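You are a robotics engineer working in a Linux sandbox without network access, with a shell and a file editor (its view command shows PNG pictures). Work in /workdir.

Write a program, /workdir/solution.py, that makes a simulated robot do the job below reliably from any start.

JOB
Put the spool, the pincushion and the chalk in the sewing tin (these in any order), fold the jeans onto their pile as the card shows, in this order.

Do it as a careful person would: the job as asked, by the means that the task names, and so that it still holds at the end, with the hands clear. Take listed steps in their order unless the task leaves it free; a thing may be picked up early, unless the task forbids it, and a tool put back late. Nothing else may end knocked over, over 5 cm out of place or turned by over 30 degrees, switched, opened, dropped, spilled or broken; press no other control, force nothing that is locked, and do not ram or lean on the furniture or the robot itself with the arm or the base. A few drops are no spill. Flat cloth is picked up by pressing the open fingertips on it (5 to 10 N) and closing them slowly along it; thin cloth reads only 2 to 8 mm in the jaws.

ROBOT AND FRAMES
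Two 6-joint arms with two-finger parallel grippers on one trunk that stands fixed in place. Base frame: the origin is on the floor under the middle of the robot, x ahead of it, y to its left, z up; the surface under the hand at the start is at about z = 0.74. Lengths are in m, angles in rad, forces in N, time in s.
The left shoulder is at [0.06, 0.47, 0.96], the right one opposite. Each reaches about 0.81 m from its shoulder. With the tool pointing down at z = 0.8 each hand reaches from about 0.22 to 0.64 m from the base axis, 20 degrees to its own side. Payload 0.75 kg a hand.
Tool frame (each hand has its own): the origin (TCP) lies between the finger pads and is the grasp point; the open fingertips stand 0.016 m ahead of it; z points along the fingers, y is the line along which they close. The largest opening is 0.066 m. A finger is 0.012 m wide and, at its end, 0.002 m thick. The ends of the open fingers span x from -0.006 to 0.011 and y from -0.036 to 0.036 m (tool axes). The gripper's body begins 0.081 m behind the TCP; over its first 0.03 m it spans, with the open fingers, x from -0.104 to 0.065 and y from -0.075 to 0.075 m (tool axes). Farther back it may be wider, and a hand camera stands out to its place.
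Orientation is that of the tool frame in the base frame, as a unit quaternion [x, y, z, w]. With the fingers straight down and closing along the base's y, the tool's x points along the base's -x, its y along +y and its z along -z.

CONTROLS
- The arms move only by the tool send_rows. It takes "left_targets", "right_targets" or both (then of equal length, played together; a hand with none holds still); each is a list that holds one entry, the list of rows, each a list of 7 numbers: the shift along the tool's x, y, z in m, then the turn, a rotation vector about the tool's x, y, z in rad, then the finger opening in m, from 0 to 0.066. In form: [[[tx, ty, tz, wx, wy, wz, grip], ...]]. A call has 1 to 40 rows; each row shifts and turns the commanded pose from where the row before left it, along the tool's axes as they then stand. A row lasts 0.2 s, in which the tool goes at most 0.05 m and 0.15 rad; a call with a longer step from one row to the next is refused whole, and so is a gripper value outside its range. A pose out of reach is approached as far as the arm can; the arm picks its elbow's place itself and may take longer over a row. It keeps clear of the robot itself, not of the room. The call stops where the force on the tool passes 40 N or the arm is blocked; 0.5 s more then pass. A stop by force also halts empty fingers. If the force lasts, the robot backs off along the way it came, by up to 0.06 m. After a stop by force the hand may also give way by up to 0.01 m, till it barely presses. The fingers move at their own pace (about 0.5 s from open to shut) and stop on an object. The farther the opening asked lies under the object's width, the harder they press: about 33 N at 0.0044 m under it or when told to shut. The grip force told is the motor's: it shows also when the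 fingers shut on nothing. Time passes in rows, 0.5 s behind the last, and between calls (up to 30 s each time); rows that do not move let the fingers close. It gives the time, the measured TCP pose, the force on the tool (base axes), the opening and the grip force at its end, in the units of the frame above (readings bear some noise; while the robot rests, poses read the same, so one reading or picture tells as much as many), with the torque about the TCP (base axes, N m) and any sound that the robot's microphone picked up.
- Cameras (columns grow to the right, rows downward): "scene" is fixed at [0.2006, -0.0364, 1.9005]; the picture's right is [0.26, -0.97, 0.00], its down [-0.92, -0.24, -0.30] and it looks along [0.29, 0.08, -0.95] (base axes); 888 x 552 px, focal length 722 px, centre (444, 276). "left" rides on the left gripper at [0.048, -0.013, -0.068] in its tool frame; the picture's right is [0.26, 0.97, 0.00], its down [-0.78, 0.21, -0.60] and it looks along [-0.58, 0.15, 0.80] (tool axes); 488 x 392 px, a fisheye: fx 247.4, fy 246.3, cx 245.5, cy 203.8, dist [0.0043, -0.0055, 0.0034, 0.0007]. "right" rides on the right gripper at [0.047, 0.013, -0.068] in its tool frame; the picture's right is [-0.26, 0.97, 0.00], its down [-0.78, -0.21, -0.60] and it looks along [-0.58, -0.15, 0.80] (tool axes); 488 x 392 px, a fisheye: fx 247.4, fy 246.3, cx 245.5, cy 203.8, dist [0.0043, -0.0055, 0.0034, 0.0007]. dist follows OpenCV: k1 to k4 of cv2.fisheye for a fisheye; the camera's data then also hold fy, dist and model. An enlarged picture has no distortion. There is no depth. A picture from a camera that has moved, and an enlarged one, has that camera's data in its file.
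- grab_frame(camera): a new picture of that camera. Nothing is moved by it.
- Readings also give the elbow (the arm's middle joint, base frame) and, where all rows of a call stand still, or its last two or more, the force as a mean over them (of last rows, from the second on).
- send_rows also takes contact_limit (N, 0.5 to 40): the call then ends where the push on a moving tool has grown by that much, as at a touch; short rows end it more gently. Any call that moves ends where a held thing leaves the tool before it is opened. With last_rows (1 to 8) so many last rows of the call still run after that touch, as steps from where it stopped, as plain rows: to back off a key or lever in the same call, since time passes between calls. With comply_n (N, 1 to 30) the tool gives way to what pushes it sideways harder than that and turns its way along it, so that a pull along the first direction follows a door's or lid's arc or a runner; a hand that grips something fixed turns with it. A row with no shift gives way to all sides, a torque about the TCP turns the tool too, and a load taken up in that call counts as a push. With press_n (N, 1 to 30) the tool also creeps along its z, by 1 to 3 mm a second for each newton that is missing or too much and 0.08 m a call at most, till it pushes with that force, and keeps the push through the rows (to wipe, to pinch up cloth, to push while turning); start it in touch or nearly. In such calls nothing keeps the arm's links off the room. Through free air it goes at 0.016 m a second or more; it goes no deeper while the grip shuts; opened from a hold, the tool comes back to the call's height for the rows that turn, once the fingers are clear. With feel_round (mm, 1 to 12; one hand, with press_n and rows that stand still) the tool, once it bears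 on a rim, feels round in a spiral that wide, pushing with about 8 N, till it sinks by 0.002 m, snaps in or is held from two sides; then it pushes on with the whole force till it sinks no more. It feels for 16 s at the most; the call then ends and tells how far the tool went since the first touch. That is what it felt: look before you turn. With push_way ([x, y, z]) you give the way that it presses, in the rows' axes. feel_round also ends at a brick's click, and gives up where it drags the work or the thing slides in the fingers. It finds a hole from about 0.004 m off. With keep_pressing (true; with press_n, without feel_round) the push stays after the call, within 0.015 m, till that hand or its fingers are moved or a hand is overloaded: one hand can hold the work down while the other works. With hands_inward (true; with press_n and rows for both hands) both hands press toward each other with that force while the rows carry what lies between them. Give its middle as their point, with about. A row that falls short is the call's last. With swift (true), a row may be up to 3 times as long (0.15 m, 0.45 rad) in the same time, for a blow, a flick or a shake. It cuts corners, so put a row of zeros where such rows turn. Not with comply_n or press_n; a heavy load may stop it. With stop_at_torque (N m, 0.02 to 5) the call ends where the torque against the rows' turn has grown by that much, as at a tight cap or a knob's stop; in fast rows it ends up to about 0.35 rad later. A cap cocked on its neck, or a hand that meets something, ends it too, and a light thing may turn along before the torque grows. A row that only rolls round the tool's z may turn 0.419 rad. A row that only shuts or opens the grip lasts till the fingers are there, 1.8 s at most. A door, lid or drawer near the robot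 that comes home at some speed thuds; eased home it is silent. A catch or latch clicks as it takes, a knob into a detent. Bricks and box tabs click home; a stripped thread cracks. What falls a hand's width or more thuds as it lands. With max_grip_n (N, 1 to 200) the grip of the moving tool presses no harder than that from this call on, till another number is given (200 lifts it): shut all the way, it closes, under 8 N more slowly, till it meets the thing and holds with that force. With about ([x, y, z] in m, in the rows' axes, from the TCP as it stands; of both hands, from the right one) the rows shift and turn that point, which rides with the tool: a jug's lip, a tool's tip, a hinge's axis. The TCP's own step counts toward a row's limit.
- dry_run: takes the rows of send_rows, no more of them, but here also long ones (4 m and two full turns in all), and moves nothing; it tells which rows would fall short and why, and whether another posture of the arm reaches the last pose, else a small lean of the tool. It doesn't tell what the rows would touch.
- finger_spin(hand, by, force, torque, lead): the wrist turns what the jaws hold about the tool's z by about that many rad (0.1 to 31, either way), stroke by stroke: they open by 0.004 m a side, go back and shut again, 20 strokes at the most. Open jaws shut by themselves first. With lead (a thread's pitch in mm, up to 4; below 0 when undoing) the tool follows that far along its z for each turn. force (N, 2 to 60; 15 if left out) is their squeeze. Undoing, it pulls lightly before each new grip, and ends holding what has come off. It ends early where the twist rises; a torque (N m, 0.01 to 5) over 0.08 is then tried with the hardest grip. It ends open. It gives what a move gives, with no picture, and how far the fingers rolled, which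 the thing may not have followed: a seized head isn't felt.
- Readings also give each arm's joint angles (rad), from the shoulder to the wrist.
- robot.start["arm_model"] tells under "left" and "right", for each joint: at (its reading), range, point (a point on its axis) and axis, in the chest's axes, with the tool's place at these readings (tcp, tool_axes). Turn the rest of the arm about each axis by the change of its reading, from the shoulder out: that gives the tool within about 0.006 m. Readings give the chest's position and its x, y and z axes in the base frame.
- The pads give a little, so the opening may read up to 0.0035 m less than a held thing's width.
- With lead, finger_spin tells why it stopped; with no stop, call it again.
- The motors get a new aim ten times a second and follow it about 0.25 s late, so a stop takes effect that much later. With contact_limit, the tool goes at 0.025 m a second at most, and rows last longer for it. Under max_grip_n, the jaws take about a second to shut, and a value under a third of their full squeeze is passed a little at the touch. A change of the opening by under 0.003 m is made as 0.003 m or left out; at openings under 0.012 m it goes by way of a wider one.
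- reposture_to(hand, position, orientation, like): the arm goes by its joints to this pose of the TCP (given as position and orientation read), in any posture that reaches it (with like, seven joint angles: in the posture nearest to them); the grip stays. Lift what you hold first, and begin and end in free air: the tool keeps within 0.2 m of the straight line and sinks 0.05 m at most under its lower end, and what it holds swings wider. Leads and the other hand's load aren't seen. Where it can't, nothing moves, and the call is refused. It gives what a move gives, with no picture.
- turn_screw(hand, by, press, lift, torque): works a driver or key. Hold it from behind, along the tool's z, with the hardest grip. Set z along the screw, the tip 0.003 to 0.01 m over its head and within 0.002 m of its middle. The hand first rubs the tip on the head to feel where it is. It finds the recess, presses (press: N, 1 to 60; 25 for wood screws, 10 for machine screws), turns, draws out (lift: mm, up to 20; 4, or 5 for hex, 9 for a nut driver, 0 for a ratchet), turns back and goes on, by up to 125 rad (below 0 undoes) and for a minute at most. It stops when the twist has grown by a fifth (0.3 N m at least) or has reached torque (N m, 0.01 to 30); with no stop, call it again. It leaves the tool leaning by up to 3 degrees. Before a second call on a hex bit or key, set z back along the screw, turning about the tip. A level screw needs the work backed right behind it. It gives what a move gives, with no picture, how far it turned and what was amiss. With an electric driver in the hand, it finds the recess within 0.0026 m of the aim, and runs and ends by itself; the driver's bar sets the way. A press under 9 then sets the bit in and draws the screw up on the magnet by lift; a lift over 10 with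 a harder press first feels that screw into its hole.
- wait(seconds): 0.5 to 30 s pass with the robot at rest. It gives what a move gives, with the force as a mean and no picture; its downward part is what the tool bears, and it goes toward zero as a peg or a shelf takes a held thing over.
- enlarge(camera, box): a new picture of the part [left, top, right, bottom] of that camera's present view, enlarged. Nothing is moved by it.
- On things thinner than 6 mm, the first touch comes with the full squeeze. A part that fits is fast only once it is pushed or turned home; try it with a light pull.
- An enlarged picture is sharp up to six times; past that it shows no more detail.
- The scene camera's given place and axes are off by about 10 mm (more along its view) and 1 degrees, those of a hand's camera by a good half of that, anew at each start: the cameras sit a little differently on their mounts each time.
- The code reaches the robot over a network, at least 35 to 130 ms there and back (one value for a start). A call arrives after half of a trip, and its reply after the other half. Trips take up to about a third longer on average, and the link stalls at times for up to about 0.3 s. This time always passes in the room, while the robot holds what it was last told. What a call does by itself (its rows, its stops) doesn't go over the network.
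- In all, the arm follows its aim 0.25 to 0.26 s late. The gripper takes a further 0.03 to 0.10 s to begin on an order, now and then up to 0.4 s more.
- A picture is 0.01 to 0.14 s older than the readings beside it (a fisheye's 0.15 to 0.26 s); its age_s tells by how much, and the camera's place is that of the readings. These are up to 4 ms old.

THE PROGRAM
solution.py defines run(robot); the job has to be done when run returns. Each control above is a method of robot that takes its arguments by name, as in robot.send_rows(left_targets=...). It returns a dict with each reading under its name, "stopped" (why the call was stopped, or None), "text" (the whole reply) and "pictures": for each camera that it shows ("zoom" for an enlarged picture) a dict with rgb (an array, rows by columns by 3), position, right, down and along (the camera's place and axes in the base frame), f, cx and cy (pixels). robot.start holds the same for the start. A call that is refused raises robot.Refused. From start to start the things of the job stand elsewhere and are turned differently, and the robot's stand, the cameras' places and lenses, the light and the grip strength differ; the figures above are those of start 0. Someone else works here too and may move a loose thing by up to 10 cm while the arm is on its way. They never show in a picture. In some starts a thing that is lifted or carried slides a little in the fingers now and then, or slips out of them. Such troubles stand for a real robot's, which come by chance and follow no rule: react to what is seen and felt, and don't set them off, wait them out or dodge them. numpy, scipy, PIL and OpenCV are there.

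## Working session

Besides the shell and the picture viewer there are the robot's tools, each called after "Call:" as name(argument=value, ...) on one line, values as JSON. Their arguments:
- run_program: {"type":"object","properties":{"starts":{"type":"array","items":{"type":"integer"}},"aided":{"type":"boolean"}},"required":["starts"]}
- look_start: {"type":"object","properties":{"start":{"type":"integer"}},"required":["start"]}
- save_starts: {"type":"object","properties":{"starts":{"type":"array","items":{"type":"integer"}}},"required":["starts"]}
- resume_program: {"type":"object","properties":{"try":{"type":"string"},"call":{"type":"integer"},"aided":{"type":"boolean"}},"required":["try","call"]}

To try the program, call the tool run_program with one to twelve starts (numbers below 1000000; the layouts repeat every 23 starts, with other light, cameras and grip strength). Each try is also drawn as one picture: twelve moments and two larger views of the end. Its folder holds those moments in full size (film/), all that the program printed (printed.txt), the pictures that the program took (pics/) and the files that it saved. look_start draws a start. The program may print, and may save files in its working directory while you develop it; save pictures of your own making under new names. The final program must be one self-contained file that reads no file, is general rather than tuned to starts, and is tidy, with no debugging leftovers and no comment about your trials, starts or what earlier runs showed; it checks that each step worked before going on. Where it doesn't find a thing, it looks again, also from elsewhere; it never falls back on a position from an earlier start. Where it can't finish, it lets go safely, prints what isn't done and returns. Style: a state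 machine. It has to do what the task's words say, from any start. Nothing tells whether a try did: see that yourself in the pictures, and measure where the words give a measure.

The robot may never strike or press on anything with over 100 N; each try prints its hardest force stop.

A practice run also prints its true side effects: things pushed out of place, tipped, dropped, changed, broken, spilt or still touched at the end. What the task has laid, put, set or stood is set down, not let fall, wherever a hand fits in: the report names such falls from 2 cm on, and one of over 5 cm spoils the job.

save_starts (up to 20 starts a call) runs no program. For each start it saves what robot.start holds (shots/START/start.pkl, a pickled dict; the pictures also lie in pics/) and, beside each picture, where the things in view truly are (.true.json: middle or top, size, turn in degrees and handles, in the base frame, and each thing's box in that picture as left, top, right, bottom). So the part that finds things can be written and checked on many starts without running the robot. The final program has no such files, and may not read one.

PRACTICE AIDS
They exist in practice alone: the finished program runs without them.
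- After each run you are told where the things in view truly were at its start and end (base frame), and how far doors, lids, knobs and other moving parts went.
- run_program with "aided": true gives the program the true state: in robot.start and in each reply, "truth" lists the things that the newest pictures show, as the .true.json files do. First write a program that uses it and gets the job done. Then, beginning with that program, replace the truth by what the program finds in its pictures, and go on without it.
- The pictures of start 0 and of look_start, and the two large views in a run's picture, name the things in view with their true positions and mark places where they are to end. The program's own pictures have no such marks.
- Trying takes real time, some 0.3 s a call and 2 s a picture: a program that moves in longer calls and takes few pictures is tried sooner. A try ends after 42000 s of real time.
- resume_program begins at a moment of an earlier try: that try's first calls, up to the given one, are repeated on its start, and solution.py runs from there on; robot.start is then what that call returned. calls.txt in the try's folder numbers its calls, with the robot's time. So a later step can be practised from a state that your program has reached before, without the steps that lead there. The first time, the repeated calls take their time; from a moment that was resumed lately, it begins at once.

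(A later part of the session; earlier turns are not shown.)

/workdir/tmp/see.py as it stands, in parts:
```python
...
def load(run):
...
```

```bash
cd /workdir && grep -v '^      !' runs/014_start3/log.txt | sed -n '/== find_jeans/,$p' | cut -c1-230
```

```text
== find_jeans pincushion t=216
   spread [ 0.0005 -0.0001] 0.0 1.0
== fold_legs pincushion t=220
near      t=224.6/289 l [0.6109 0.2287 0.7443] z=[ 0.   -0.24 -0.97] F=[-1.9, 1.0, 2.3] w=0.0378 g=0.1
near      t=224.6/289 r [ 0.6439 -0.2972  0.745 ] z=[ 0.08  0.33 -0.94] F=[-3.6, 0.6, 3.1] w=0.035 g=0.1
press     t=225.9/307 l [0.6136 0.2276 0.7409] z=[ 0.01 -0.24 -0.97] F=[-13.9, 5.9, 10.2] w=0.0378 g=0.1
press     t=225.9/307 r [ 0.6474 -0.2963  0.7419] z=[ 0.09  0.33 -0.94] F=[-12.0, -3.2, 7.6] w=0.0348 g=0.0
pinch     t=228.3/341 l [0.593  0.2224 0.7417] z=[ 0.03 -0.25 -0.97] F=[11.0, -3.3, 8.9] w=0.006 g=5.8
pinch     t=228.3/341 r [ 0.6318 -0.2895  0.7423] z=[ 0.12  0.34 -0.93] F=[10.8, -0.1, 8.3] w=0.0056 g=5.1
   held [(array([0.5953, 0.2225]), 0), (array([ 0.6313, -0.2893]), -24)]
Lapex     t=230.6/364 l [0.4684 0.2141 0.8538] z=[ 0.02 -0.01 -1.  ] F=[8.8, -6.4, -2.9] w=0.0024 g=32.6
Lapex     t=230.6/364 r [ 0.4733 -0.282   0.8563] z=[ 0.02  0.   -1.  ] F=[9.9, 4.5, -2.0] w=0.005 g=3.2
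Lapex     JEANS [[-190, 1, 9], [9, 25, 115], [21, 625, 117], [-114, 644, 11], [10, 642, 4], [-46, 319, 30]] top 0.872 open 0.76
   shift left 0.0023 held 0.12908045195091003 0.5429194069631567 aim [-0.1228  0.5459]
   shift right -0.0012 held 0.16039504602926974 0.03078986193070803 aim [-0.1716  0.0278]
Ldown     t=232.6/386 l [-0.1199  0.5463  0.76  ] z=[ 0.  0. -1.] F=[0.9, -3.4, 1.5] w=0.0024 g=33.3
Ldown     t=232.6/386 r [-0.1705  0.026   0.7586] z=[-0.   -0.01 -1.  ] F=[2.0, 2.3, 1.7] w=0.0052 g=4.7
open      t=233.8/399 l [0.3495 0.2254 0.7578] z=[-0.01  0.01 -1.  ] F=[-4.9, 3.0, 2.0] w=0.0324 g=0.1
open      t=233.8/399 r [ 0.3032 -0.2985  0.7554] z=[-0.01 -0.01 -1.  ] F=[-4.4, -2.6, 0.8] w=0.0322 g=0.0
== find_ends pincushion t=236
   end False expected [ 0.3362 -0.3228] found (array([-0.0004, -0.004 ]), np.float64(-4.0), np.float64(0.108))
   end True expected [0.4023 0.3218] found (array([-0.0048, -0.007 ]), np.float64(0.0), np.float64(0.126))
   length 0.639
ends      JEANS [[-192, 1, 6], [-191, 10, 31], [-108, 637, 28], [-114, 643, 9], [7, 638, 13], [-104, 318, 7]] top 0.771 open 0.52
== fold_hems pincushion t=240
near      t=241.7/421 r [ 0.328  -0.3101  0.7479] z=[-0.01  0.13 -0.99] F=[0.8, 0.5, 3.3] w=0.048 g=0.0
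press     t=243.1/435 r [ 0.3273 -0.307   0.7404] z=[-0.01  0.13 -0.99] F=[-1.7, 1.1, 9.4] w=0.0476 g=0.0
pinch     t=245.4/468 r [ 0.3318 -0.2848  0.7416] z=[-0.    0.14 -0.99] F=[-2.6, -7.0, 11.1] w=0.0076 g=5.5
   held [(array([ 0.3276, -0.283 ]), 0)]
Hlift     t=247.0/486 r [ 0.3273 -0.2673  0.806 ] z=[ 0.01  0.14 -0.99] F=[-0.1, -0.3, -5.7] w=0.0042 g=33.0
   pull 0.019 room 0.047
   end True expected [0.4093 0.3171] found (array([-0.0294,  0.005 ]), np.float64(1.5), np.float64(0.122))
   pull 0.0 room 0.076
Hdown     t=251.7/547 r [-0.0484 -0.3123  0.7659] z=[-0.01 -0.01 -1.  ] F=[-5.3, -9.6, 0.8] w=0.0042 g=32.9
   aim [-0.05   -0.3115]
open      t=252.9/564 r [ 0.3498 -0.0297  0.7587] z=[-0.01 -0.02 -1.  ] F=[6.6, 10.0, -4.9] w=0.0322 g=0.2
== find_ends pincushion t=255
   end False expected [ 0.3431 -0.1768] found (array([-0.0048, -0.001 ]), np.float64(-7.6), np.float64(0.126))
   end True expected [0.4041 0.2877] found (array([ 0.0018, -0.002 ]), np.float64(-0.8), np.float64(0.124))
   length 0.461
ends      JEANS [[-143, 321, 32], [-157, 344, 16], [-113, 609, 28], [-118, 616, 9], [2, 609, 16], [-104, 342, 10]] top 0.776 open 0.4
== fold_waist pincushion t=257
near      t=259.2/588 l [0.401  0.2739 0.7508] z=[-0.01 -0.4  -0.92] F=[-4.6, 3.4, 8.5] w=0.055 g=0.0
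press     t=260.6/589 l [0.4014 0.2736 0.7511] z=[-0.01 -0.4  -0.91] F=[-6.8, 4.3, 14.1] w=0.0548 g=0.1
pinch     t=262.9/618 l [0.4122 0.2475 0.7449] z=[ 0.02 -0.41 -0.91] F=[0.9, 2.7, 10.5] w=0.006 g=19.7
   held [(array([0.401 , 0.2486]), 0)]
Wlift     t=264.2/638 l [0.3997 0.2266 0.8192] z=[ 0.03 -0.41 -0.91] F=[5.3, -2.1, -4.3] w=0.0054 g=33.5
   room 0.0746017394743132 tilt 24.0
   end False expected [ 0.3438 -0.0671] found (array([-0.0027,  0.015 ]), np.float64(-3.4), np.float64(0.13))
Wtop      t=266.6/674 l [0.3982 0.2486 0.9121] z=[-0.01 -0.01 -1.  ] F=[-5.1, 3.4, -1.1] w=0.0052 g=32.7
   pull 0.105
Wdown     t=269.4/717 l [0.0555 0.0235 0.7752] z=[ 0.07 -0.1  -0.99] F=[0.9, -1.4, 1.5] w=0.0054 g=33.2
   aim [0.05   0.0209]
open      t=270.7/733 l [ 0.4127 -0.0376  0.7669] z=[ 0.06 -0.08 -0.99] F=[10.7, -16.8, -2.5] w=0.0324 g=0.3
== measure_bundle pincushion t=273
   bundle [ 0.037 -0.003] 0.0 [0.242 0.186]
bundle    JEANS [[-35, -32, 25], [-96, -55, 14], [120, -19, 24], [111, -21, 47], [118, 88, 25], [-4, -4, 15]] top 0.793 open 0.24
== measure_pile pincushion t=282
   pile [ 0.4132 -0.4409] 6.0 [0.2506 0.1871] ('true', array([-0.0014, -0.0019]), 2.0)
== take_bundle pincushion t=290
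near      t=293.1/783 r [ 0.3798 -0.091   0.7567] z=[-0.    0.54 -0.84] F=[-8.6, -9.5, 12.6] w=0.063 g=0.1
press     t=294.5/798 r [ 0.3795 -0.091   0.7559] z=[-0.    0.54 -0.84] F=[-7.5, -9.4, 13.6] w=0.063 g=0.1
pinch     t=296.9/839 r [ 0.3899 -0.0564  0.7509] z=[ 0.02  0.56 -0.83] F=[-3.9, -6.0, 14.4] w=0.0134 g=33.1
   held [(array([ 0.38  , -0.0645]), 0)]
   end True expected [0.3841 0.134 ] found (array([0.0026, 0.006 ]), np.float64(3.2), np.float64(0.168))
   held in bundle [ 0.0775 -0.0009] tip [0.0689 0.0093] tail moved [-0.0026 -0.006 ]
== lay_bundle pincushion t=302
Bover     t=308.2/1116 r [-0.1091  0.0161  1.0253] z=[ 0.03  0.02 -1.  ] F=[5.5, 1.1, 0.3] w=0.0104 g=25.9
Bover     JEANS [[-122, -19, 145], [-99, -34, 104], [-107, 1, 319], [-114, -8, 324], [-82, 92, 318], [-107, 12, 197]] top 1.064 open 0.07
Bdown     t=311.6/1163 r [ 0.0891 -0.0027  0.8175] z=[-0.01  0.   -1.  ] F=[-8.0, 0.9, 3.7] w=0.0106 g=26.0
   aim 0.08751131368234893 -0.0008570980593937494
open      t=312.9/1177 r [ 0.4999 -0.4367  0.8204] z=[ 0.  0. -1.] F=[9.8, 0.0, -2.3] w=0.0316 g=0.3
== check_pile pincushion t=315
   final box [0.009  0.0069] [0.262  0.1903]
final     JEANS [[-36, -27, 78], [-82, -49, 66], [128, -21, 79], [122, -31, 97], [138, 79, 70], [12, 1, 67]] top 0.843 open 0.23
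== park pincushion t=326
END [] {'find the spread jeans': 1, 'get all three things into the tin': 4, 'take hold of the chalk': 2, 'find the chalk': 1, 'put the chalk in the tin': 1, 'take hold of the spool': 1, 'put the spool in the tin': 2, 'take hold of
```

```bash
cd /workdir && ls runs/014_start3 runs/014_start3/film; for s in 0 1 10 11 14 16 20 22 3 7 8; do echo -n "$s: "; grep -h '^final ' runs/014_start$s/log.txt | cut -c1-200; grep -h 'final box' runs/014_start$s/log.txt;  done; cat tmp/see.py tmp/tile.py; python3 -c "
import json
d=json.load(open('shots/0/pics/000_scene.true.json')) if __import__('os').path.exists('shots/0/pics/000_scene.true.json') else None
print(json.dumps(d)[:3000])"
```

```text
runs/014_start3:
calls.txt
film
film.png
log.txt
pics
pics.pkl
printed.txt
solution.py

runs/014_start3/film:
00_0s.png
01_21s.png
02_44s.png
03_62s.png
04_85s.png
05_103s.png
06_129s.png
07_154s.png
08_194s.png
09_228s.png
10_284s.png
11_329s.png
0: final     JEANS [[-43, -32, 79], [-74, -57, 71], [123, -27, 83], [110, -18, 93], [120, 92, 64], [9, -2, 66]] top 0.835 open 0.24
   final box [ 0.002 -0.002] [0.248 0.196]
1: final     JEANS [[-40, -38, 78], [-84, -56, 69], [123, -25, 81], [108, -39, 94], [124, 79, 77], [5, -5, 67]] top 0.841 open 0.23
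   final box [0.001 0.004] [0.246 0.184]
10: final     JEANS [[-49, -50, 76], [-79, -61, 69], [122, -28, 80], [110, -34, 93], [123, 83, 71], [5, -6, 66]] top 0.839 open 0.24
   final box [0.005  0.0008] [0.25   0.1823]
11: final     JEANS [[-60, -59, 75], [-84, -69, 72], [122, -24, 80], [112, -24, 93], [125, 90, 69], [7, 1, 66]] top 0.839 open 0.24
   final box [0.001 0.006] [0.246 0.188]
14: final     JEANS [[-35, -58, 79], [-66, -75, 62], [116, -35, 86], [104, -27, 94], [108, 82, 67], [6, -15, 66]] top 0.836 open 0.24
   final box [-0.0008 -0.001 ] [0.2463 0.186 ]
16: final     JEANS [[-30, -62, 81], [-61, -68, 67], [129, -26, 83], [120, -16, 94], [124, 92, 63], [16, -8, 66]] top 0.837 open 0.24
   final box [0.002 0.001] [0.252 0.182]
20: final     JEANS [[-51, -63, 77], [-75, -74, 69], [116, -27, 83], [102, -38, 93], [116, 80, 76], [3, -7, 66]] top 0.839 open 0.24
   final box [0.001 0.005] [0.246 0.186]
22: final     JEANS [[-40, -42, 78], [-79, -52, 70], [124, -26, 87], [111, -28, 98], [129, 86, 70], [11, 1, 66]] top 0.842 open 0.23
   final box [0.005 0.005] [0.25  0.186]
3: final     JEANS [[-36, -27, 78], [-82, -49, 66], [128, -21, 79], [122, -31, 97], [138, 79, 70], [12, 1, 67]] top 0.843 open 0.23
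   final box [0.009  0.0069] [0.262  0.1903]
7: final     JEANS [[-53, -74, 70], [-71, -45, 68], [121, -25, 80], [109, -29, 95], [123, 88, 70], [8, 1, 66]] top 0.84 open 0.23
   final box [0.002 0.002] [0.248 0.184]
8: final     JEANS [[-65, -66, 76], [-81, -70, 72], [119, -31, 86], [104, -26, 95], [117, 86, 67], [4, -4, 66]] top 0.838 open 0.23
   final box [0.    0.002] [0.244 0.184]
"""see.py cols width run:tag[,tag..] ...   tag@z -> orthophoto in the jeans frame"""
import sys,pickle,glob
exec(open('/workdir/dev/p1_base.py').read())
from PIL import Image, ImageDraw
def load(run):
    P,extra=pickle.load(open(glob.glob(f'/workdir/runs/{run}*/pics.pkl' if '_' not in run else f'/workdir/runs/{run}/pics.pkl')[0],'rb')); out={}
    for tag,d in P:
        pic=dict(rgb=d['rgb'],position=d['place'],right=d['axes'][:,0],down=d['axes'][:,1],along=d['axes'][:,2],f=d['focal'][0],fy=d['focal'][1],cx=d['centre'][0]+.5,cy=d['centre'][1]+.5)
        if d['fisheye'] is not None: pic.update(model='fisheye',dist=d['fisheye'])
        v=View(pic); v.clear=np.unpackbits(d['clear'])[:v.light.size].reshape(v.light.shape).astype(bool); v.joints=d['joints']
        k=tag;i=1
        while k in out: i+=1;k=f'{tag}#{i}'
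        out[k]=v
    return out,extra
def ortho(v,J,z,box=(-0.23,0.05,-0.04,0.69),res=0.001):
    U,V=np.meshgrid(np.arange(box[1],box[0],-res),np.arange(box[3],box[2],-res),indexing='ij')
    u=v.project(at_height(J.out(np.stack([U,V],-1)),z)).astype(np.float32)
    return cv2.remap(v.rgb,u[...,0],u[...,1],cv2.INTER_CUBIC)
def tile(ims,cols,w,out='/workdir/tmp/t.png'):
    ims=[(n,Image.fromarray(i)) for n,i in ims]; ims=[(n,i.resize((w,int(i.height*w/i.width)),Image.LANCZOS)) for n,i in ims]
    rows=[ims[i:i+cols] for i in range(0,len(ims),cols)]; W=Image.new('RGB',(w*cols,sum(max(i.height for _,i in r) for r in rows))); y=0
    for r in rows:
        for j,(n,i) in enumerate(r): ImageDraw.Draw(i).text((3,3),n,fill=(255,0,0)); W.paste(i,(j*w,y))
        y+=max(i.height for _,i in r)
    W.save(out)
if __name__=='__main__':
    ims=[]
    for a in sys.argv[3:]:
        runs,tags=a.split(':'); num,starts=runs.split('/')
        for s in starts.split(','):
            vs,extra=load(f'{num}_start{s}')
            for t in tags.split(','):
                k=t.split('@')[0]
                if k not in vs: ims.append((f'{s} {t} none',np.zeros((10,40,3),np.uint8))); continue
                ims.append((f'{s} {t}',ortho(vs[k],Frame(*extra['J']),float(t.split('@')[1])) if '@' in t else vs[k].rgb))
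    tile(ims,int(sys.argv[1]),int(sys.argv[2]))
import sys
from PIL import Image, ImageDraw
out=sys.argv[1]; cols=int(sys.argv[2]); w=int(sys.argv[3]); fs=sys.argv[4:]
ims=[Image.open(f).convert('RGB') for f in fs]
ims=[i.resize((w,int(i.height*w/i.width)),Image.LANCZOS) for i in ims]
rows=[ims[i:i+cols] for i in range(0,len(ims),cols)]
H=sum(max(i.height for i in r) for r in rows)
W=Image.new('RGB',(w*cols,H)); y=0;k=0
for r in rows:
    for j,i in enumerate(r):
        ImageDraw.Draw(i).text((3,3),fs[k].split('/')[-1],fill=(255,255,0)); k+=1
        W.paste(i,(j*w,y))
    y+=max(i.height for i in r)
W.save(out)
{"time_s": 0.0, "things": [{"name": "spool", "centre": [0.655, 0.392, 0.76], "size": [0.034, 0.034, 0.04], "yaw": 26.0, "tilt": 0, "foot_top_z": [0.74, 0.78], "box": [255, 171, 280, 199]}, {"name": "sewing tin", "top": [0.43, 0.42, 0.744], "size": [0.109, 0.164], "yaw": -90.0}, {"name": "pincushion", "centre": [0.732, -0.372, 0.757], "size": [0.048, 0.048, 0.034], "yaw": -79.0, "tilt": 0, "foot_top_z": [0.74, 0.774], "box": [691, 234, 722, 263]}, {"name": "chalk", "centre": [0.565, 0.421, 0.75], "size": [0.05, 0.032, 0.02], "yaw": -58.0, "tilt": 0, "foot_top_z": [0.74, 0.76], "box": [219, 216, 254, 244]}, {"name": "blue jeans", "centre": [0.47, -0.003, 0.744], "corners": [[0.282, -0.323, 0.749], [0.658, -0.323, 0.749], [0.597, 0.321, 0.748], [0.346, 0.321, 0.751]], "top_z": 0.759, "own_corners": [[0.282, -0.323, 0.749], [0.658, -0.323, 0.749], [0.597, 0.321, 0.748], [0.346, 0.321, 0.751]], "lies_open": 1.0, "neck": [0.47, 0.322, 0.742], "box": [250, 222, 672, 508]}, {"name": "sewing tin", "centre": [0.43, 0.42, 0.757], "size": [0.115, 0.17, 0.035], "yaw": -90.0, "tilt": 0, "foot_top_z": [0.74, 0.775], "box": [157, 246, 258, 358]}, {"name": "folded jeans", "centre":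 [0.407, -0.48, 0.779], "size": [0.186, 0.241, 0.026], "yaw": -98.0, "tilt": 0, "foot_top_z": [0.766, 0.792], "box": [684, 365, 825, 550]}, {"name": "folded jeans", "centre": [0.404, -0.476, 0.753], "size": [0.186, 0.241, 0.026], "yaw": -100.0, "tilt": 0, "foot_top_z": [0.738, 0.767], "box": [672, 370, 777, 552]}]}
```

View /workdir/runs/014_start3/film.png

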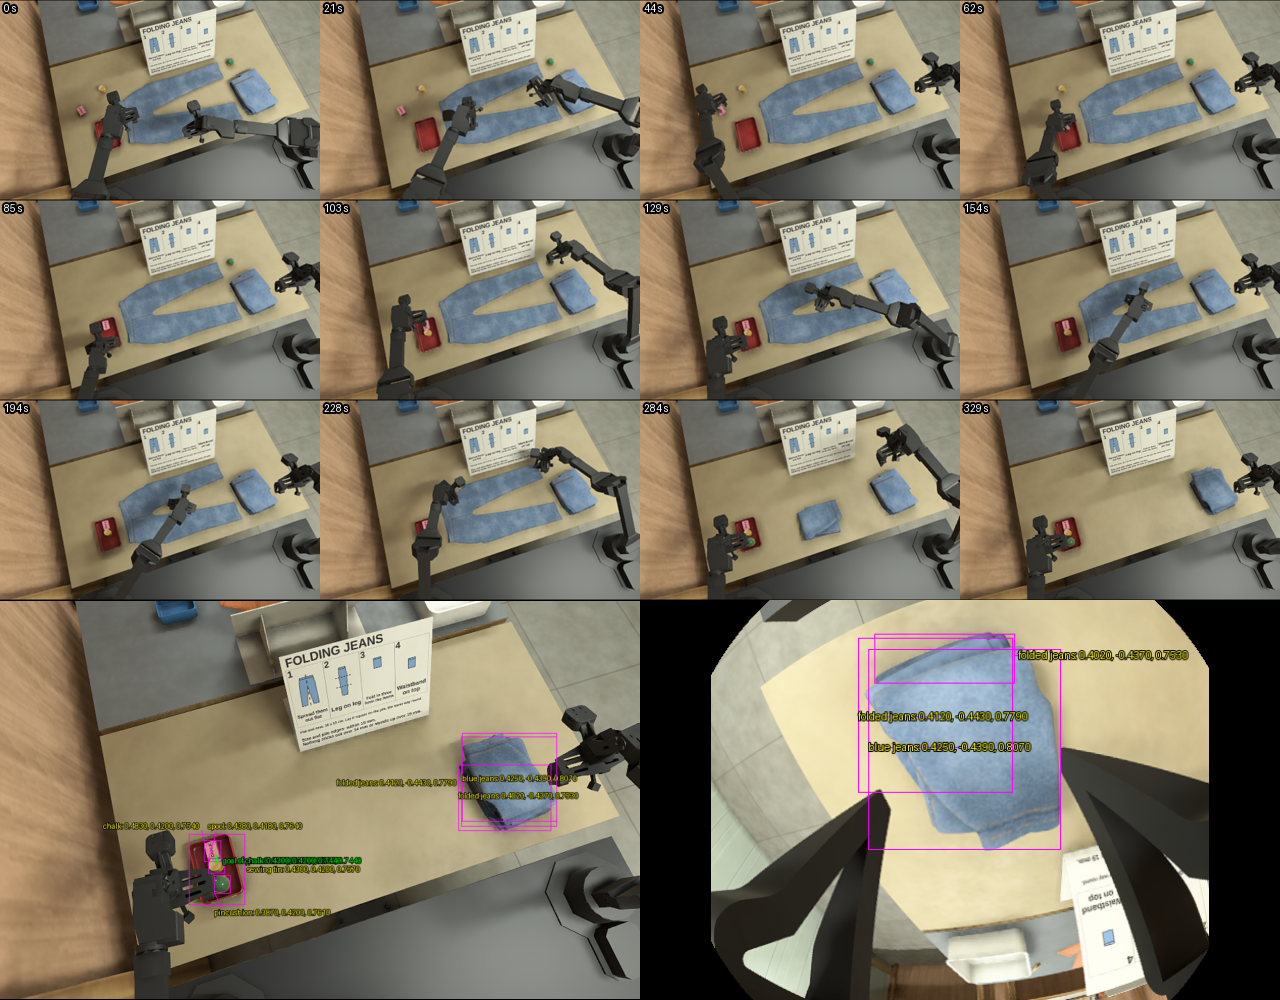

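```bash
cd /workdir && python3 tmp/see.py 4 440 "014/3,0,16:pile#5,pile#6,pile#7,pile#8"
```

```text
(no output)
```

View /workdir/tmp/t.png

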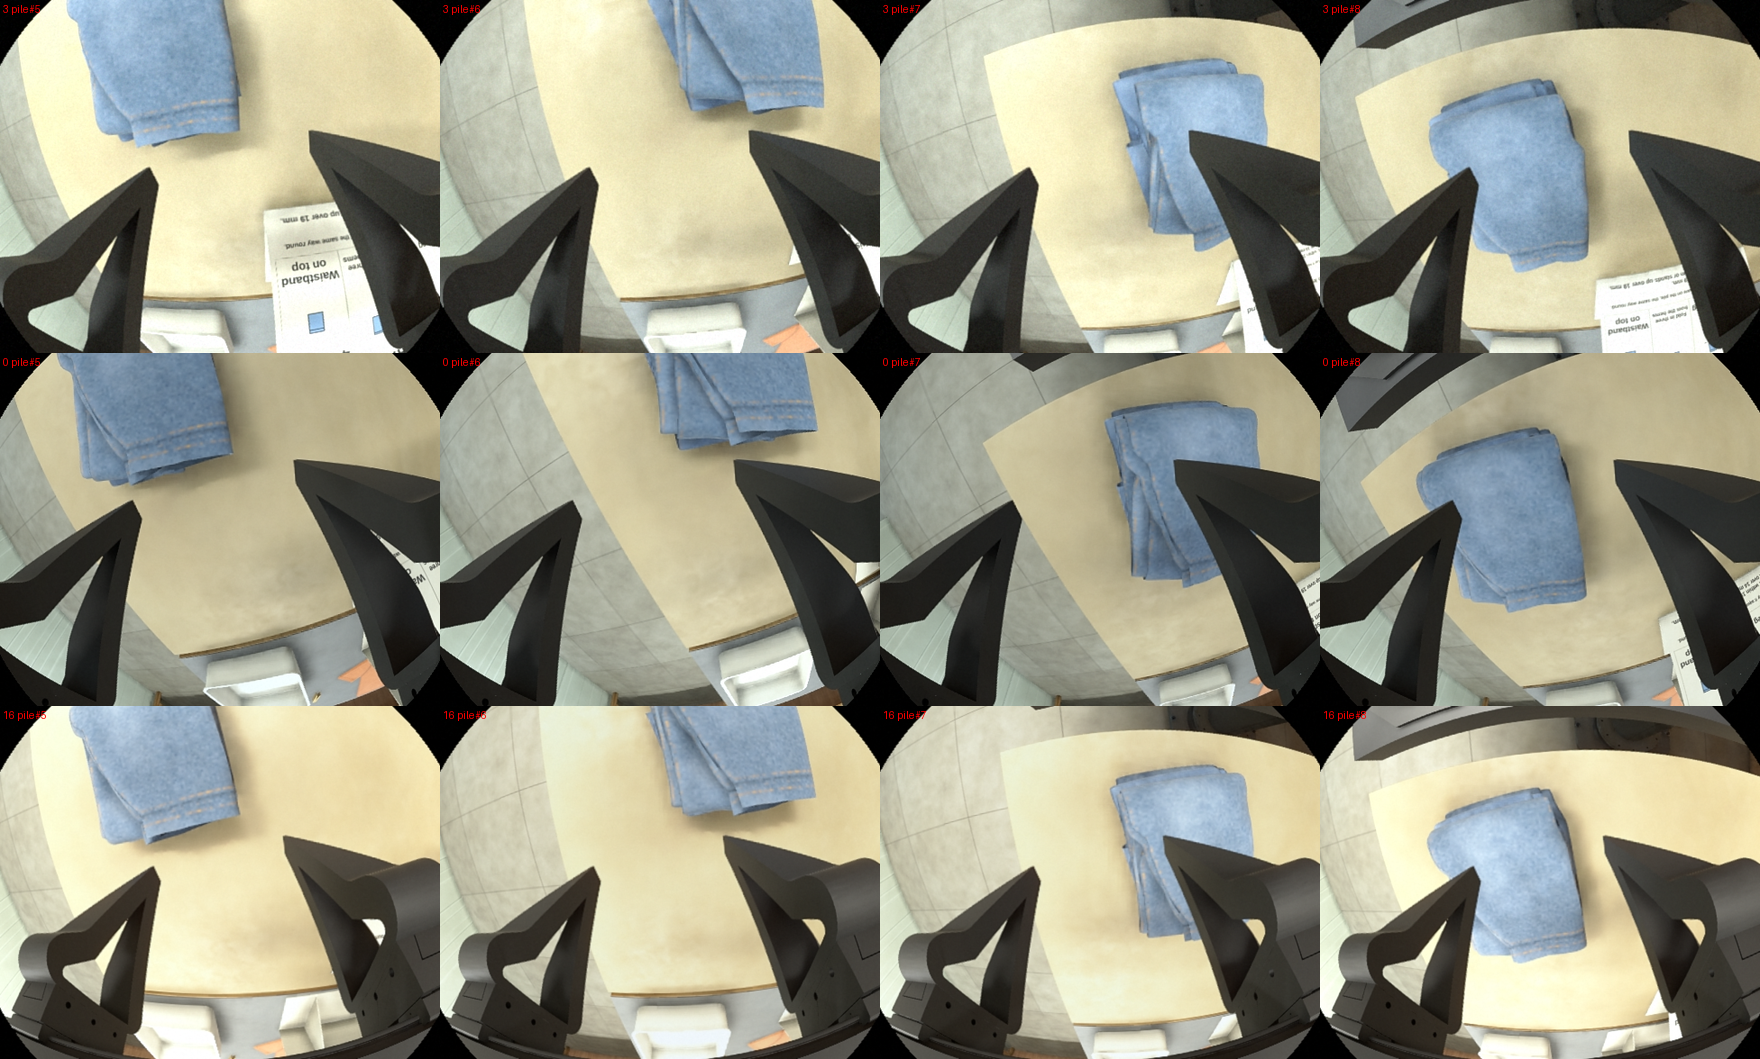

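```bash
cd /workdir && grep -v '^      !' runs/014_start3/log.txt | sed -n '/== check_tin/,/== find_jeans/p' | grep -v '^lowered\|^   true\|^settled\|^carried' | cut -c1-170; grep '^      !' runs/014_start3/log.txt | cut -c1-200 | sort | uniq -c | sort -rn | head -20
```

```text
== check_tin None t=30
   saw tin [0.424 0.422] yaw 180 g 0.740 fit 0.97 shape 0 err [-6.  2.] dyaw 0 true z 0.757 tilt 0
   no spool
   saw chalk [0.604 0.539] yaw 20 g 0.740 fit 0.87 shape 0 err [-4.  4.] dyaw 3 true z 0.75 tilt 0
   no pincushion
== choose_thing None t=33
== approach_thing chalk t=33
hover     t=35.4/53 l [0.5779 0.529  0.822 ] z=[ 0.01 -0.   -1.  ] F=[-8.6, -1.3, 1.1] w=0.066 g=0.1
   no chalk
   saw chalk [0.6   0.537] yaw 20 g 0.740 fit 0.90 shape 0 err [-8.  2.] dyaw 3 true z 0.75 tilt 0
== choose_thing chalk t=38
== approach_thing chalk t=38
hover     t=41.3/59 l [0.5709 0.5272 0.8135] z=[-0.01 -0.   -1.  ] F=[-7.9, -0.5, 1.8] w=0.066 g=0.0
   saw chalk [0.602 0.538] yaw 18 g 0.740 fit 0.92 shape 0 err [-6.  3.] dyaw 1 true z 0.75 tilt 0
== take_thing chalk t=41
down      t=45.0/61 l [0.5964 0.5382 0.7391] z=[-0.02 -0.   -1.  ] F=[-10.0, -1.4, 2.9] w=0.066 g=0.0
   aim [0.6025 0.5381 0.744 ] yaw 18 lean 0 width 0.032 blocked False
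shut      t=50.5/66 l [0.602  0.5374 0.7431] z=[-0. -0. -1.] F=[8.7, 0.8, 0.0] w=0.0314 g=9.9
   saw chalk [0.602 0.538] yaw 18 g 0.740 fit 0.92 shape 0 err [-7.  3.] dyaw 1 true z 0.75 tilt 0
== stow_thing chalk t=50
   saw tin [0.424 0.422] yaw 180 g 0.740 fit 0.97 shape 0 err [-6.  2.] dyaw 0 true z 0.757 tilt 0
   slot [ 0.051 -0.   ] []
touched   t=61.6/79 l [0.4782 0.4223 0.7505] z=[ 0.02 -0.   -1.  ] F=[-1.5, 0.5, 2.2] w=0.0314 g=9.8
   aim [0.475 0.422 0.748]
== check_tin chalk t=64
   saw tin [0.424 0.421] yaw 0 g 0.740 fit 0.97 shape 0 err [-6.  1.] dyaw 0 true z 0.757 tilt 0
   no spool
   saw chalk [0.478 0.422] yaw 0 g 0.744 fit 0.96 shape 0 err [-5.  2.] dyaw 0 true z 0.754 tilt 0
   no pincushion
== choose_thing chalk t=67
== approach_thing spool t=67
hover     t=70.6/88 l [0.6675 0.3907 0.8159] z=[ 0.31 -0.04 -0.95] F=[-11.6, 2.6, 0.5] w=0.066 g=0.1
   saw spool [0.693 0.394] yaw 0 g 0.740 fit 0.88 shape 0 err [-4.  5.] dyaw -1 true z 0.76 tilt 0
== take_thing spool t=71
down      t=74.2/91 l [0.696  0.3935 0.7409] z=[ 0.3  -0.04 -0.95] F=[-9.0, 1.1, 2.1] w=0.066 g=0.0
   aim [0.6975 0.3932 0.744 ] yaw -7 lean 18 width 0.034 blocked False
shut      t=79.5/96 l [0.6959 0.3967 0.7414] z=[ 0.31 -0.04 -0.95] F=[6.5, -1.1, 0.0] w=0.0326 g=9.9
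   saw spool [0.693 0.394] yaw 0 g 0.740 fit 0.88 shape 0 err [-4.  1.] dyaw -2 true z 0.76 tilt 0
== stow_thing spool t=80
   saw tin [0.43  0.421] yaw -1 g 0.740 fit 0.98 shape 0 err [0. 1.] dyaw -1 true z 0.757 tilt 0
== stow_thing spool t=84
   saw tin [0.43  0.421] yaw -1 g 0.740 fit 0.98 shape 0 err [0. 1.] dyaw -1 true z 0.757 tilt 0
   slot [0.0027 0.    ] [('chalk', array([0.054 , 0.0007]))]
touched   t=92.1/111 l [0.436  0.4202 0.7492] z=[ 0.31  0.   -0.95] F=[-0.4, 0.3, 3.3] w=0.0326 g=9.5
   aim [0.4376 0.4211 0.748 ]
== check_tin spool t=95
   saw tin [0.424 0.421] yaw 0 g 0.740 fit 0.97 shape 0 err [-6.  1.] dyaw 0 true z 0.757 tilt 0
   saw spool [0.432 0.419] yaw 0 g 0.744 fit 0.73 shape 0 err [-6.  1.] dyaw -8 true z 0.764 tilt 0
   saw chalk [0.481 0.421] yaw 1 g 0.744 fit 0.88 shape 0 err [-2.  1.] dyaw 1 true z 0.754 tilt 0
   no pincushion
== choose_thing spool t=98
== approach_thing pincushion t=98
hover     t=101.3/121 r [ 0.61   -0.4016  0.8206] z=[ 0.21  0.03 -0.98] F=[-9.5, -1.6, -0.5] w=0.066 g=0.1
   saw pincushion [ 0.634 -0.396] yaw 0 g 0.740 fit 0.91 shape 0 err [2. 5.] dyaw -60 true z 0.757 tilt 0
== take_thing pincushion t=101
down      t=104.6/123 r [ 0.6324 -0.3957  0.7381] z=[ 0.19  0.03 -0.98] F=[0.5, 0.8, 3.3] w=0.066 g=0.1
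   aim [ 0.6353 -0.3962  0.744 ] yaw 7 lean 12 width 0.048 blocked False
shut      t=108.1/127 r [ 0.6357 -0.3978  0.7436] z=[ 0.21  0.02 -0.98] F=[4.8, -0.4, -0.2] w=0.0472 g=10.1
   saw pincushion [ 0.634 -0.396] yaw 0 g 0.740 fit 0.91 shape 0 err [2. 7.] dyaw -60 true z 0.757 tilt 0
== pass_thing pincushion t=108
   saw pincushion [ 0.605 -0.356] yaw 0 g 0.740 fit 0.81 shape 0 err [1. 3.] dyaw -33 true z 0.757 tilt 0
== choose_thing pincushion t=113
== approach_thing pincushion t=113
hover     t=116.5/135 r [ 0.5879 -0.3792  0.8166] z=[ 0.13  0.16 -0.98] F=[-7.4, -1.3, 1.6] w=0.066 g=0.0
   saw pincushion [ 0.606 -0.356] yaw 0 g 0.740 fit 0.92 shape 0 err [2. 3.] dyaw -33 true z 0.757 tilt 0
== take_thing pincushion t=116
down      t=120.9/138 r [ 0.6036 -0.357   0.7435] z=[ 0.12  0.17 -0.98] F=[1.8, -0.7, 1.5] w=0.066 g=0.1
   aim [ 0.6062 -0.3551  0.744 ] yaw 52 lean 12 width 0.048 blocked False
shut      t=124.2/141 r [ 0.606  -0.3549  0.7412] z=[ 0.12  0.16 -0.98] F=[-3.2, -0.7, 3.1] w=0.0472 g=9.5
   saw pincushion [ 0.606 -0.356] yaw 0 g 0.740 fit 0.92 shape 0 err [2. 3.] dyaw -33 true z 0.757 tilt 0
== pass_thing pincushion t=124
touched   t=133.8/152 r [0.4716 0.0008 0.7423] z=[ 0.14  0.17 -0.98] F=[-7.5, -9.2, 7.1] w=0.0472 g=10.1
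   aim [ 0.4684 -0.0009  0.744 ]
== approach_thing pincushion t=138
hover     t=145.1/165 l [0.4464 0.0188 0.8144] z=[ 0.15 -0.12 -0.98] F=[1.1, -1.3, 3.0] w=0.0656 g=0.0
   saw pincushion [0.471 0.   ] yaw 0 g 0.740 fit 0.82 shape 0 err [-2.  2.] dyaw -30 true z 0.757 tilt 0
== take_thing pincushion t=145
down      t=149.7/168 l [ 0.4723 -0.0033  0.7462] z=[ 0.16 -0.14 -0.98] F=[0.4, -1.2, 1.7] w=0.0656 g=0.1
   aim [ 0.4712 -0.0005  0.744 ] yaw -39 lean 12 width 0.047 blocked False
shut      t=153.6/172 l [0.4702 0.0001 0.7424] z=[ 0.16 -0.13 -0.98] F=[-0.8, 1.7, 1.0] w=0.047 g=10.2
   saw pincushion [0.471 0.   ] yaw 0 g 0.740 fit 0.82 shape 0 err [-2.  2.] dyaw -29 true z 0.757 tilt 0
== stow_thing pincushion t=154
== stow_thing pincushion t=155
   saw pincushion [ 0.45  -0.009] yaw 0 g 0.740 fit 0.91 shape 0 err [-1.  0.] dyaw -28 true z 0.757 tilt 0
== choose_thing pincushion t=186
== approach_thing pincushion t=186
hover     t=190.1/218 l [0.4256 0.0071 0.8152] z=[ 0.18 -0.1  -0.98] F=[0.0, -1.4, 2.5] w=0.0658 g=0.0
   saw pincushion [ 0.449 -0.007] yaw 0 g 0.740 fit 0.83 shape 0 err [-2.  2.] dyaw -28 true z 0.757 tilt 0
== take_thing pincushion t=190
down      t=193.7/222 l [ 0.447  -0.0067  0.7426] z=[ 0.14 -0.08 -0.99] F=[-7.8, 10.3, 3.4] w=0.0658 g=0.0
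   aim [ 0.45   -0.0075  0.744 ] yaw -31 lean 10 width 0.048 blocked False
shut      t=197.2/241 l [ 0.4516 -0.0074  0.7428] z=[ 0.15 -0.1  -0.98] F=[5.0, -6.3, -1.1] w=0.0468 g=9.5
   saw pincushion [ 0.449 -0.007] yaw 0 g 0.740 fit 0.83 shape 0 err [-2.  1.] dyaw -28 true z 0.757 tilt 0
== stow_thing pincushion t=197
   saw tin [0.428 0.421] yaw -0 g 0.740 fit 0.97 shape 0 err [-2.  1.] dyaw -0 true z 0.757 tilt 0
== stow_thing pincushion t=202
   saw tin [0.428 0.421] yaw -0 g 0.740 fit 0.97 shape 0 err [-2.  1.] dyaw -0 true z 0.757 tilt 0
   slot [-0.0444 -0.    ] [('spool', array([ 0.0082, -0.0017])), ('chalk', array([0.0569, 0.0003]))]
touched   t=210.3/266 l [0.3853 0.4216 0.7479] z=[ 0.19 -0.01 -0.98] F=[-2.6, 0.8, 9.2] w=0.0468 g=9.7
   aim [0.3847 0.4214 0.748 ]
== check_tin pincushion t=213
   saw tin [0.424 0.422] yaw -0 g 0.740 fit 0.97 shape 0 err [-6.  2.] dyaw -0 true z 0.757 tilt 0
   saw spool [0.433 0.42 ] yaw 0 g 0.744 fit 0.76 shape 0 err [-5.  2.] dyaw -8 true z 0.764 tilt 0
   saw chalk [0.481 0.422] yaw 0 g 0.744 fit 0.87 shape 0 err [-2.  2.] dyaw 0 true z 0.754 tilt 0
   saw pincushion [0.382 0.422] yaw 0 g 0.744 fit 0.84 shape 0 err [-5.  2.] dyaw -59 true z 0.761 tilt 0
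== find_jeans pincushion t=216
      1       ! stopped in row 7 (right hand): the held thing left the tool; the commanded pose is now the measured one ['stopped in row 7 (right hand): the held thing left the tool; the commanded pose is now
      1       ! stopped in row 6 (left hand): the held thing left the tool; the commanded pose is now the measured one ['stopped in row 6 (left hand): the held thing left the tool; the commanded pose is now t
```

```bash
cd /workdir && grep -v '^      !' runs/014_start9/log.txt | sed -n '/== approach_thing spool/,$p' | cut -c1-200 | head -40; echo; grep -v '^      !' runs/014_start7/log.txt | sed -n '/== stow_thing pincushion/,/== find_jeans/p' | cut -c1-200;  grep -h '^      !' runs/01[34]_start*/log.txt | cut -c1-100 | sort | uniq -c | sort -rn | head
```

```text
== approach_thing spool t=64
hover     t=68.7/85 l [0.7043 0.282  0.8196] z=[ 0.59 -0.17 -0.79] F=[-10.7, 3.0, 1.2] w=0.066 g=0.0
   saw spool [0.723 0.28 ] yaw 0 g 0.740 fit 0.95 shape 0 err [4. 1.] dyaw -6 true z 0.76 tilt 0
== take_thing spool t=69
down      t=72.2/88 l [0.7341 0.2762 0.7414] z=[ 0.59 -0.17 -0.79] F=[-11.5, 2.6, 3.5] w=0.066 g=0.0
   aim [0.734 0.277 0.744] yaw -16 lean 38 width 0.034 blocked False
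settled   t=74.1/89 l [0.7329 0.2778 0.7409] z=[ 0.59 -0.17 -0.79] F=[-2.7, 0.9, -3.2] w=0.066 g=0.0
shut      t=77.3/92 l [0.7328 0.2778 0.742 ] z=[ 0.59 -0.17 -0.79] F=[-2.4, 1.4, 0.4] w=0.0326 g=9.8
   saw spool [0.723 0.28 ] yaw 0 g 0.740 fit 0.95 shape 0 err [4. 0.] dyaw -6 true z 0.76 tilt 0
== stow_thing spool t=77
carried   t=82.8/98 l [0.4675 0.4852 0.8429] z=[-0.03 -0.44 -0.9 ] F=[-3.9, -1.4, 0.2] w=0.0326 g=9.8
   saw tin [0.461 0.41 ] yaw 85 g 0.740 fit 0.95 shape 0 err [  7. -13.] dyaw -0 true z 0.757 tilt 0
== stow_thing spool t=83
carried   t=84.5/101 l [0.4626 0.4665 0.8356] z=[-0.06 -0.44 -0.9 ] F=[4.6, 2.1, -3.0] w=0.0326 g=9.9
   saw tin [0.461 0.41 ] yaw 85 g 0.740 fit 0.95 shape 0 err [  7. -13.] dyaw -0 true z 0.757 tilt 0
   slot [0.0024 0.    ] [('chalk', array([ 0.0542, -0.0001]))]
lowered   t=87.2/105 l [0.4587 0.4016 0.7964] z=[-0.04 -0.44 -0.9 ] F=[2.0, 0.4, 1.9] w=0.0326 g=10.3
lowered   t=90.3/108 l [0.4598 0.4001 0.7587] z=[-0.04 -0.44 -0.9 ] F=[5.6, 0.1, -1.0] w=0.0326 g=10.2
touched   t=92.0/110 l [0.4589 0.4    0.7539] z=[-0.04 -0.44 -0.9 ] F=[-3.5, 0.5, 10.2] w=0.0326 g=10.1
   aim [0.4598 0.4009 0.748 ]
   true {'name': 'spool', 'centre': [0.455, 0.42, 0.77], 'size': [0.034, 0.034, 0.04], 'yaw': -63.0, 'tilt': 37, 'foot_top_z': [0.741, 0.799]}
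== check_tin spool t=95
   saw tin [0.459 0.423] yaw 84 g 0.740 fit 0.98 shape 0 err [ 5. -0.] dyaw -1 true z 0.757 tilt 0
   no spool
   saw chalk [0.456 0.365] yaw 86 g 0.744 fit 0.90 shape 0 err [ 5. -4.] dyaw 0 true z 0.754 tilt 0
   no pincushion
== choose_thing spool t=98
   saw spool [0.461 0.415] yaw 137 g 0.744 fit 0.60 shape 1 err [ 6. -4.] dyaw 20 true z 0.77 tilt 37
== check_tin spool t=102
   saw tin [0.459 0.423] yaw 84 g 0.740 fit 0.98 shape 0 err [5. 0.] dyaw -1 true z 0.757 tilt 0
   no spool
   saw chalk [0.456 0.365] yaw 85 g 0.744 fit 0.88 shape 0 err [ 5. -4.] dyaw -1 true z 0.754 tilt 0
   no pincushion
== choose_thing spool t=107
   saw spool [0.46  0.421] yaw 166 g 0.744 fit 0.80 shape 1 err [5. 2.] dyaw 49 true z 0.77 tilt 37
== check_tin spool t=134
   saw tin [0.458 0.423] yaw 83 g 0.740 fit 0.98 shape 0 err [4. 0.] dyaw -2 true z 0.757 tilt 0
   no spool
   saw chalk [0.455 0.365] yaw 86 g 0.744 fit 0.88 shape 0 err [ 4. -4.] dyaw -0 true z 0.754 tilt 0
   no pincushion

== stow_thing pincushion t=121
carried   t=125.6/145 l [0.3493 0.4659 0.8396] z=[ 0.   -0.01 -1.  ] F=[6.6, -1.2, -1.6] w=0.0467 g=10.7
   saw tin [0.383 0.468] yaw -0 g 0.740 fit 0.97 shape 0 err [ 3. -2.] dyaw -0 true z 0.757 tilt 0
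   slot [-0.055 -0.   ] [('spool', array([0.0531, 0.0011])), ('chalk', array([-0.0027,  0.0015]))]
lowered   t=126.9/148 l [0.3291 0.4692 0.7975] z=[-0.  0. -1.] F=[1.0, -0.4, 1.7] w=0.0467 g=11.0
lowered   t=129.9/151 l [0.3287 0.4673 0.7577] z=[ 0.  0. -1.] F=[1.0, 0.7, 5.0] w=0.0467 g=10.5
touched   t=131.7/153 l [0.3276 0.4671 0.7566] z=[-0. -0. -1.] F=[0.1, -0.2, 7.9] w=0.0467 g=10.7
   aim [0.3278 0.4681 0.748 ]
   true {'name': 'pincushion', 'centre': [0.327, 0.469, 0.771], 'size': [0.048, 0.048, 0.034], 'yaw': -33.0, 'tilt': 38, 'foot_top_z': [0.737, 0.804]}
== check_tin pincushion t=134
   saw tin [0.382 0.468] yaw -1 g 0.740 fit 0.97 shape 0 err [ 3. -2.] dyaw -1 true z 0.757 tilt 0
   saw spool [0.436 0.469] yaw 0 g 0.744 fit 0.91 shape 0 err [ 4. -0.] dyaw 24 true z 0.764 tilt 0
   saw chalk [0.382 0.47 ] yaw -1 g 0.744 fit 0.98 shape 0 err [ 2. -1.] dyaw 0 true z 0.754 tilt 0
   saw pincushion [0.327 0.467] yaw 0 g 0.744 fit 0.89 shape 0 err [ 2. -2.] dyaw 31 true z 0.77 tilt 34
== find_jeans pincushion t=137
      1       ! stopped in row 7 (right hand): the held thing left the tool; the commanded pose is now the m
      1       ! stopped in row 6 (left hand): the held thing left the tool; the commanded pose is now the me
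```

```bash
cd /workdir && python3 tmp/see.py 4 440 "014/9:tin#2,touched#2,check#5,check#6" "014/7:tin#3,touched#4,check#7,check#8" "014/3:hover,hover#2,search,search#2"
```

```text
(no output)
```

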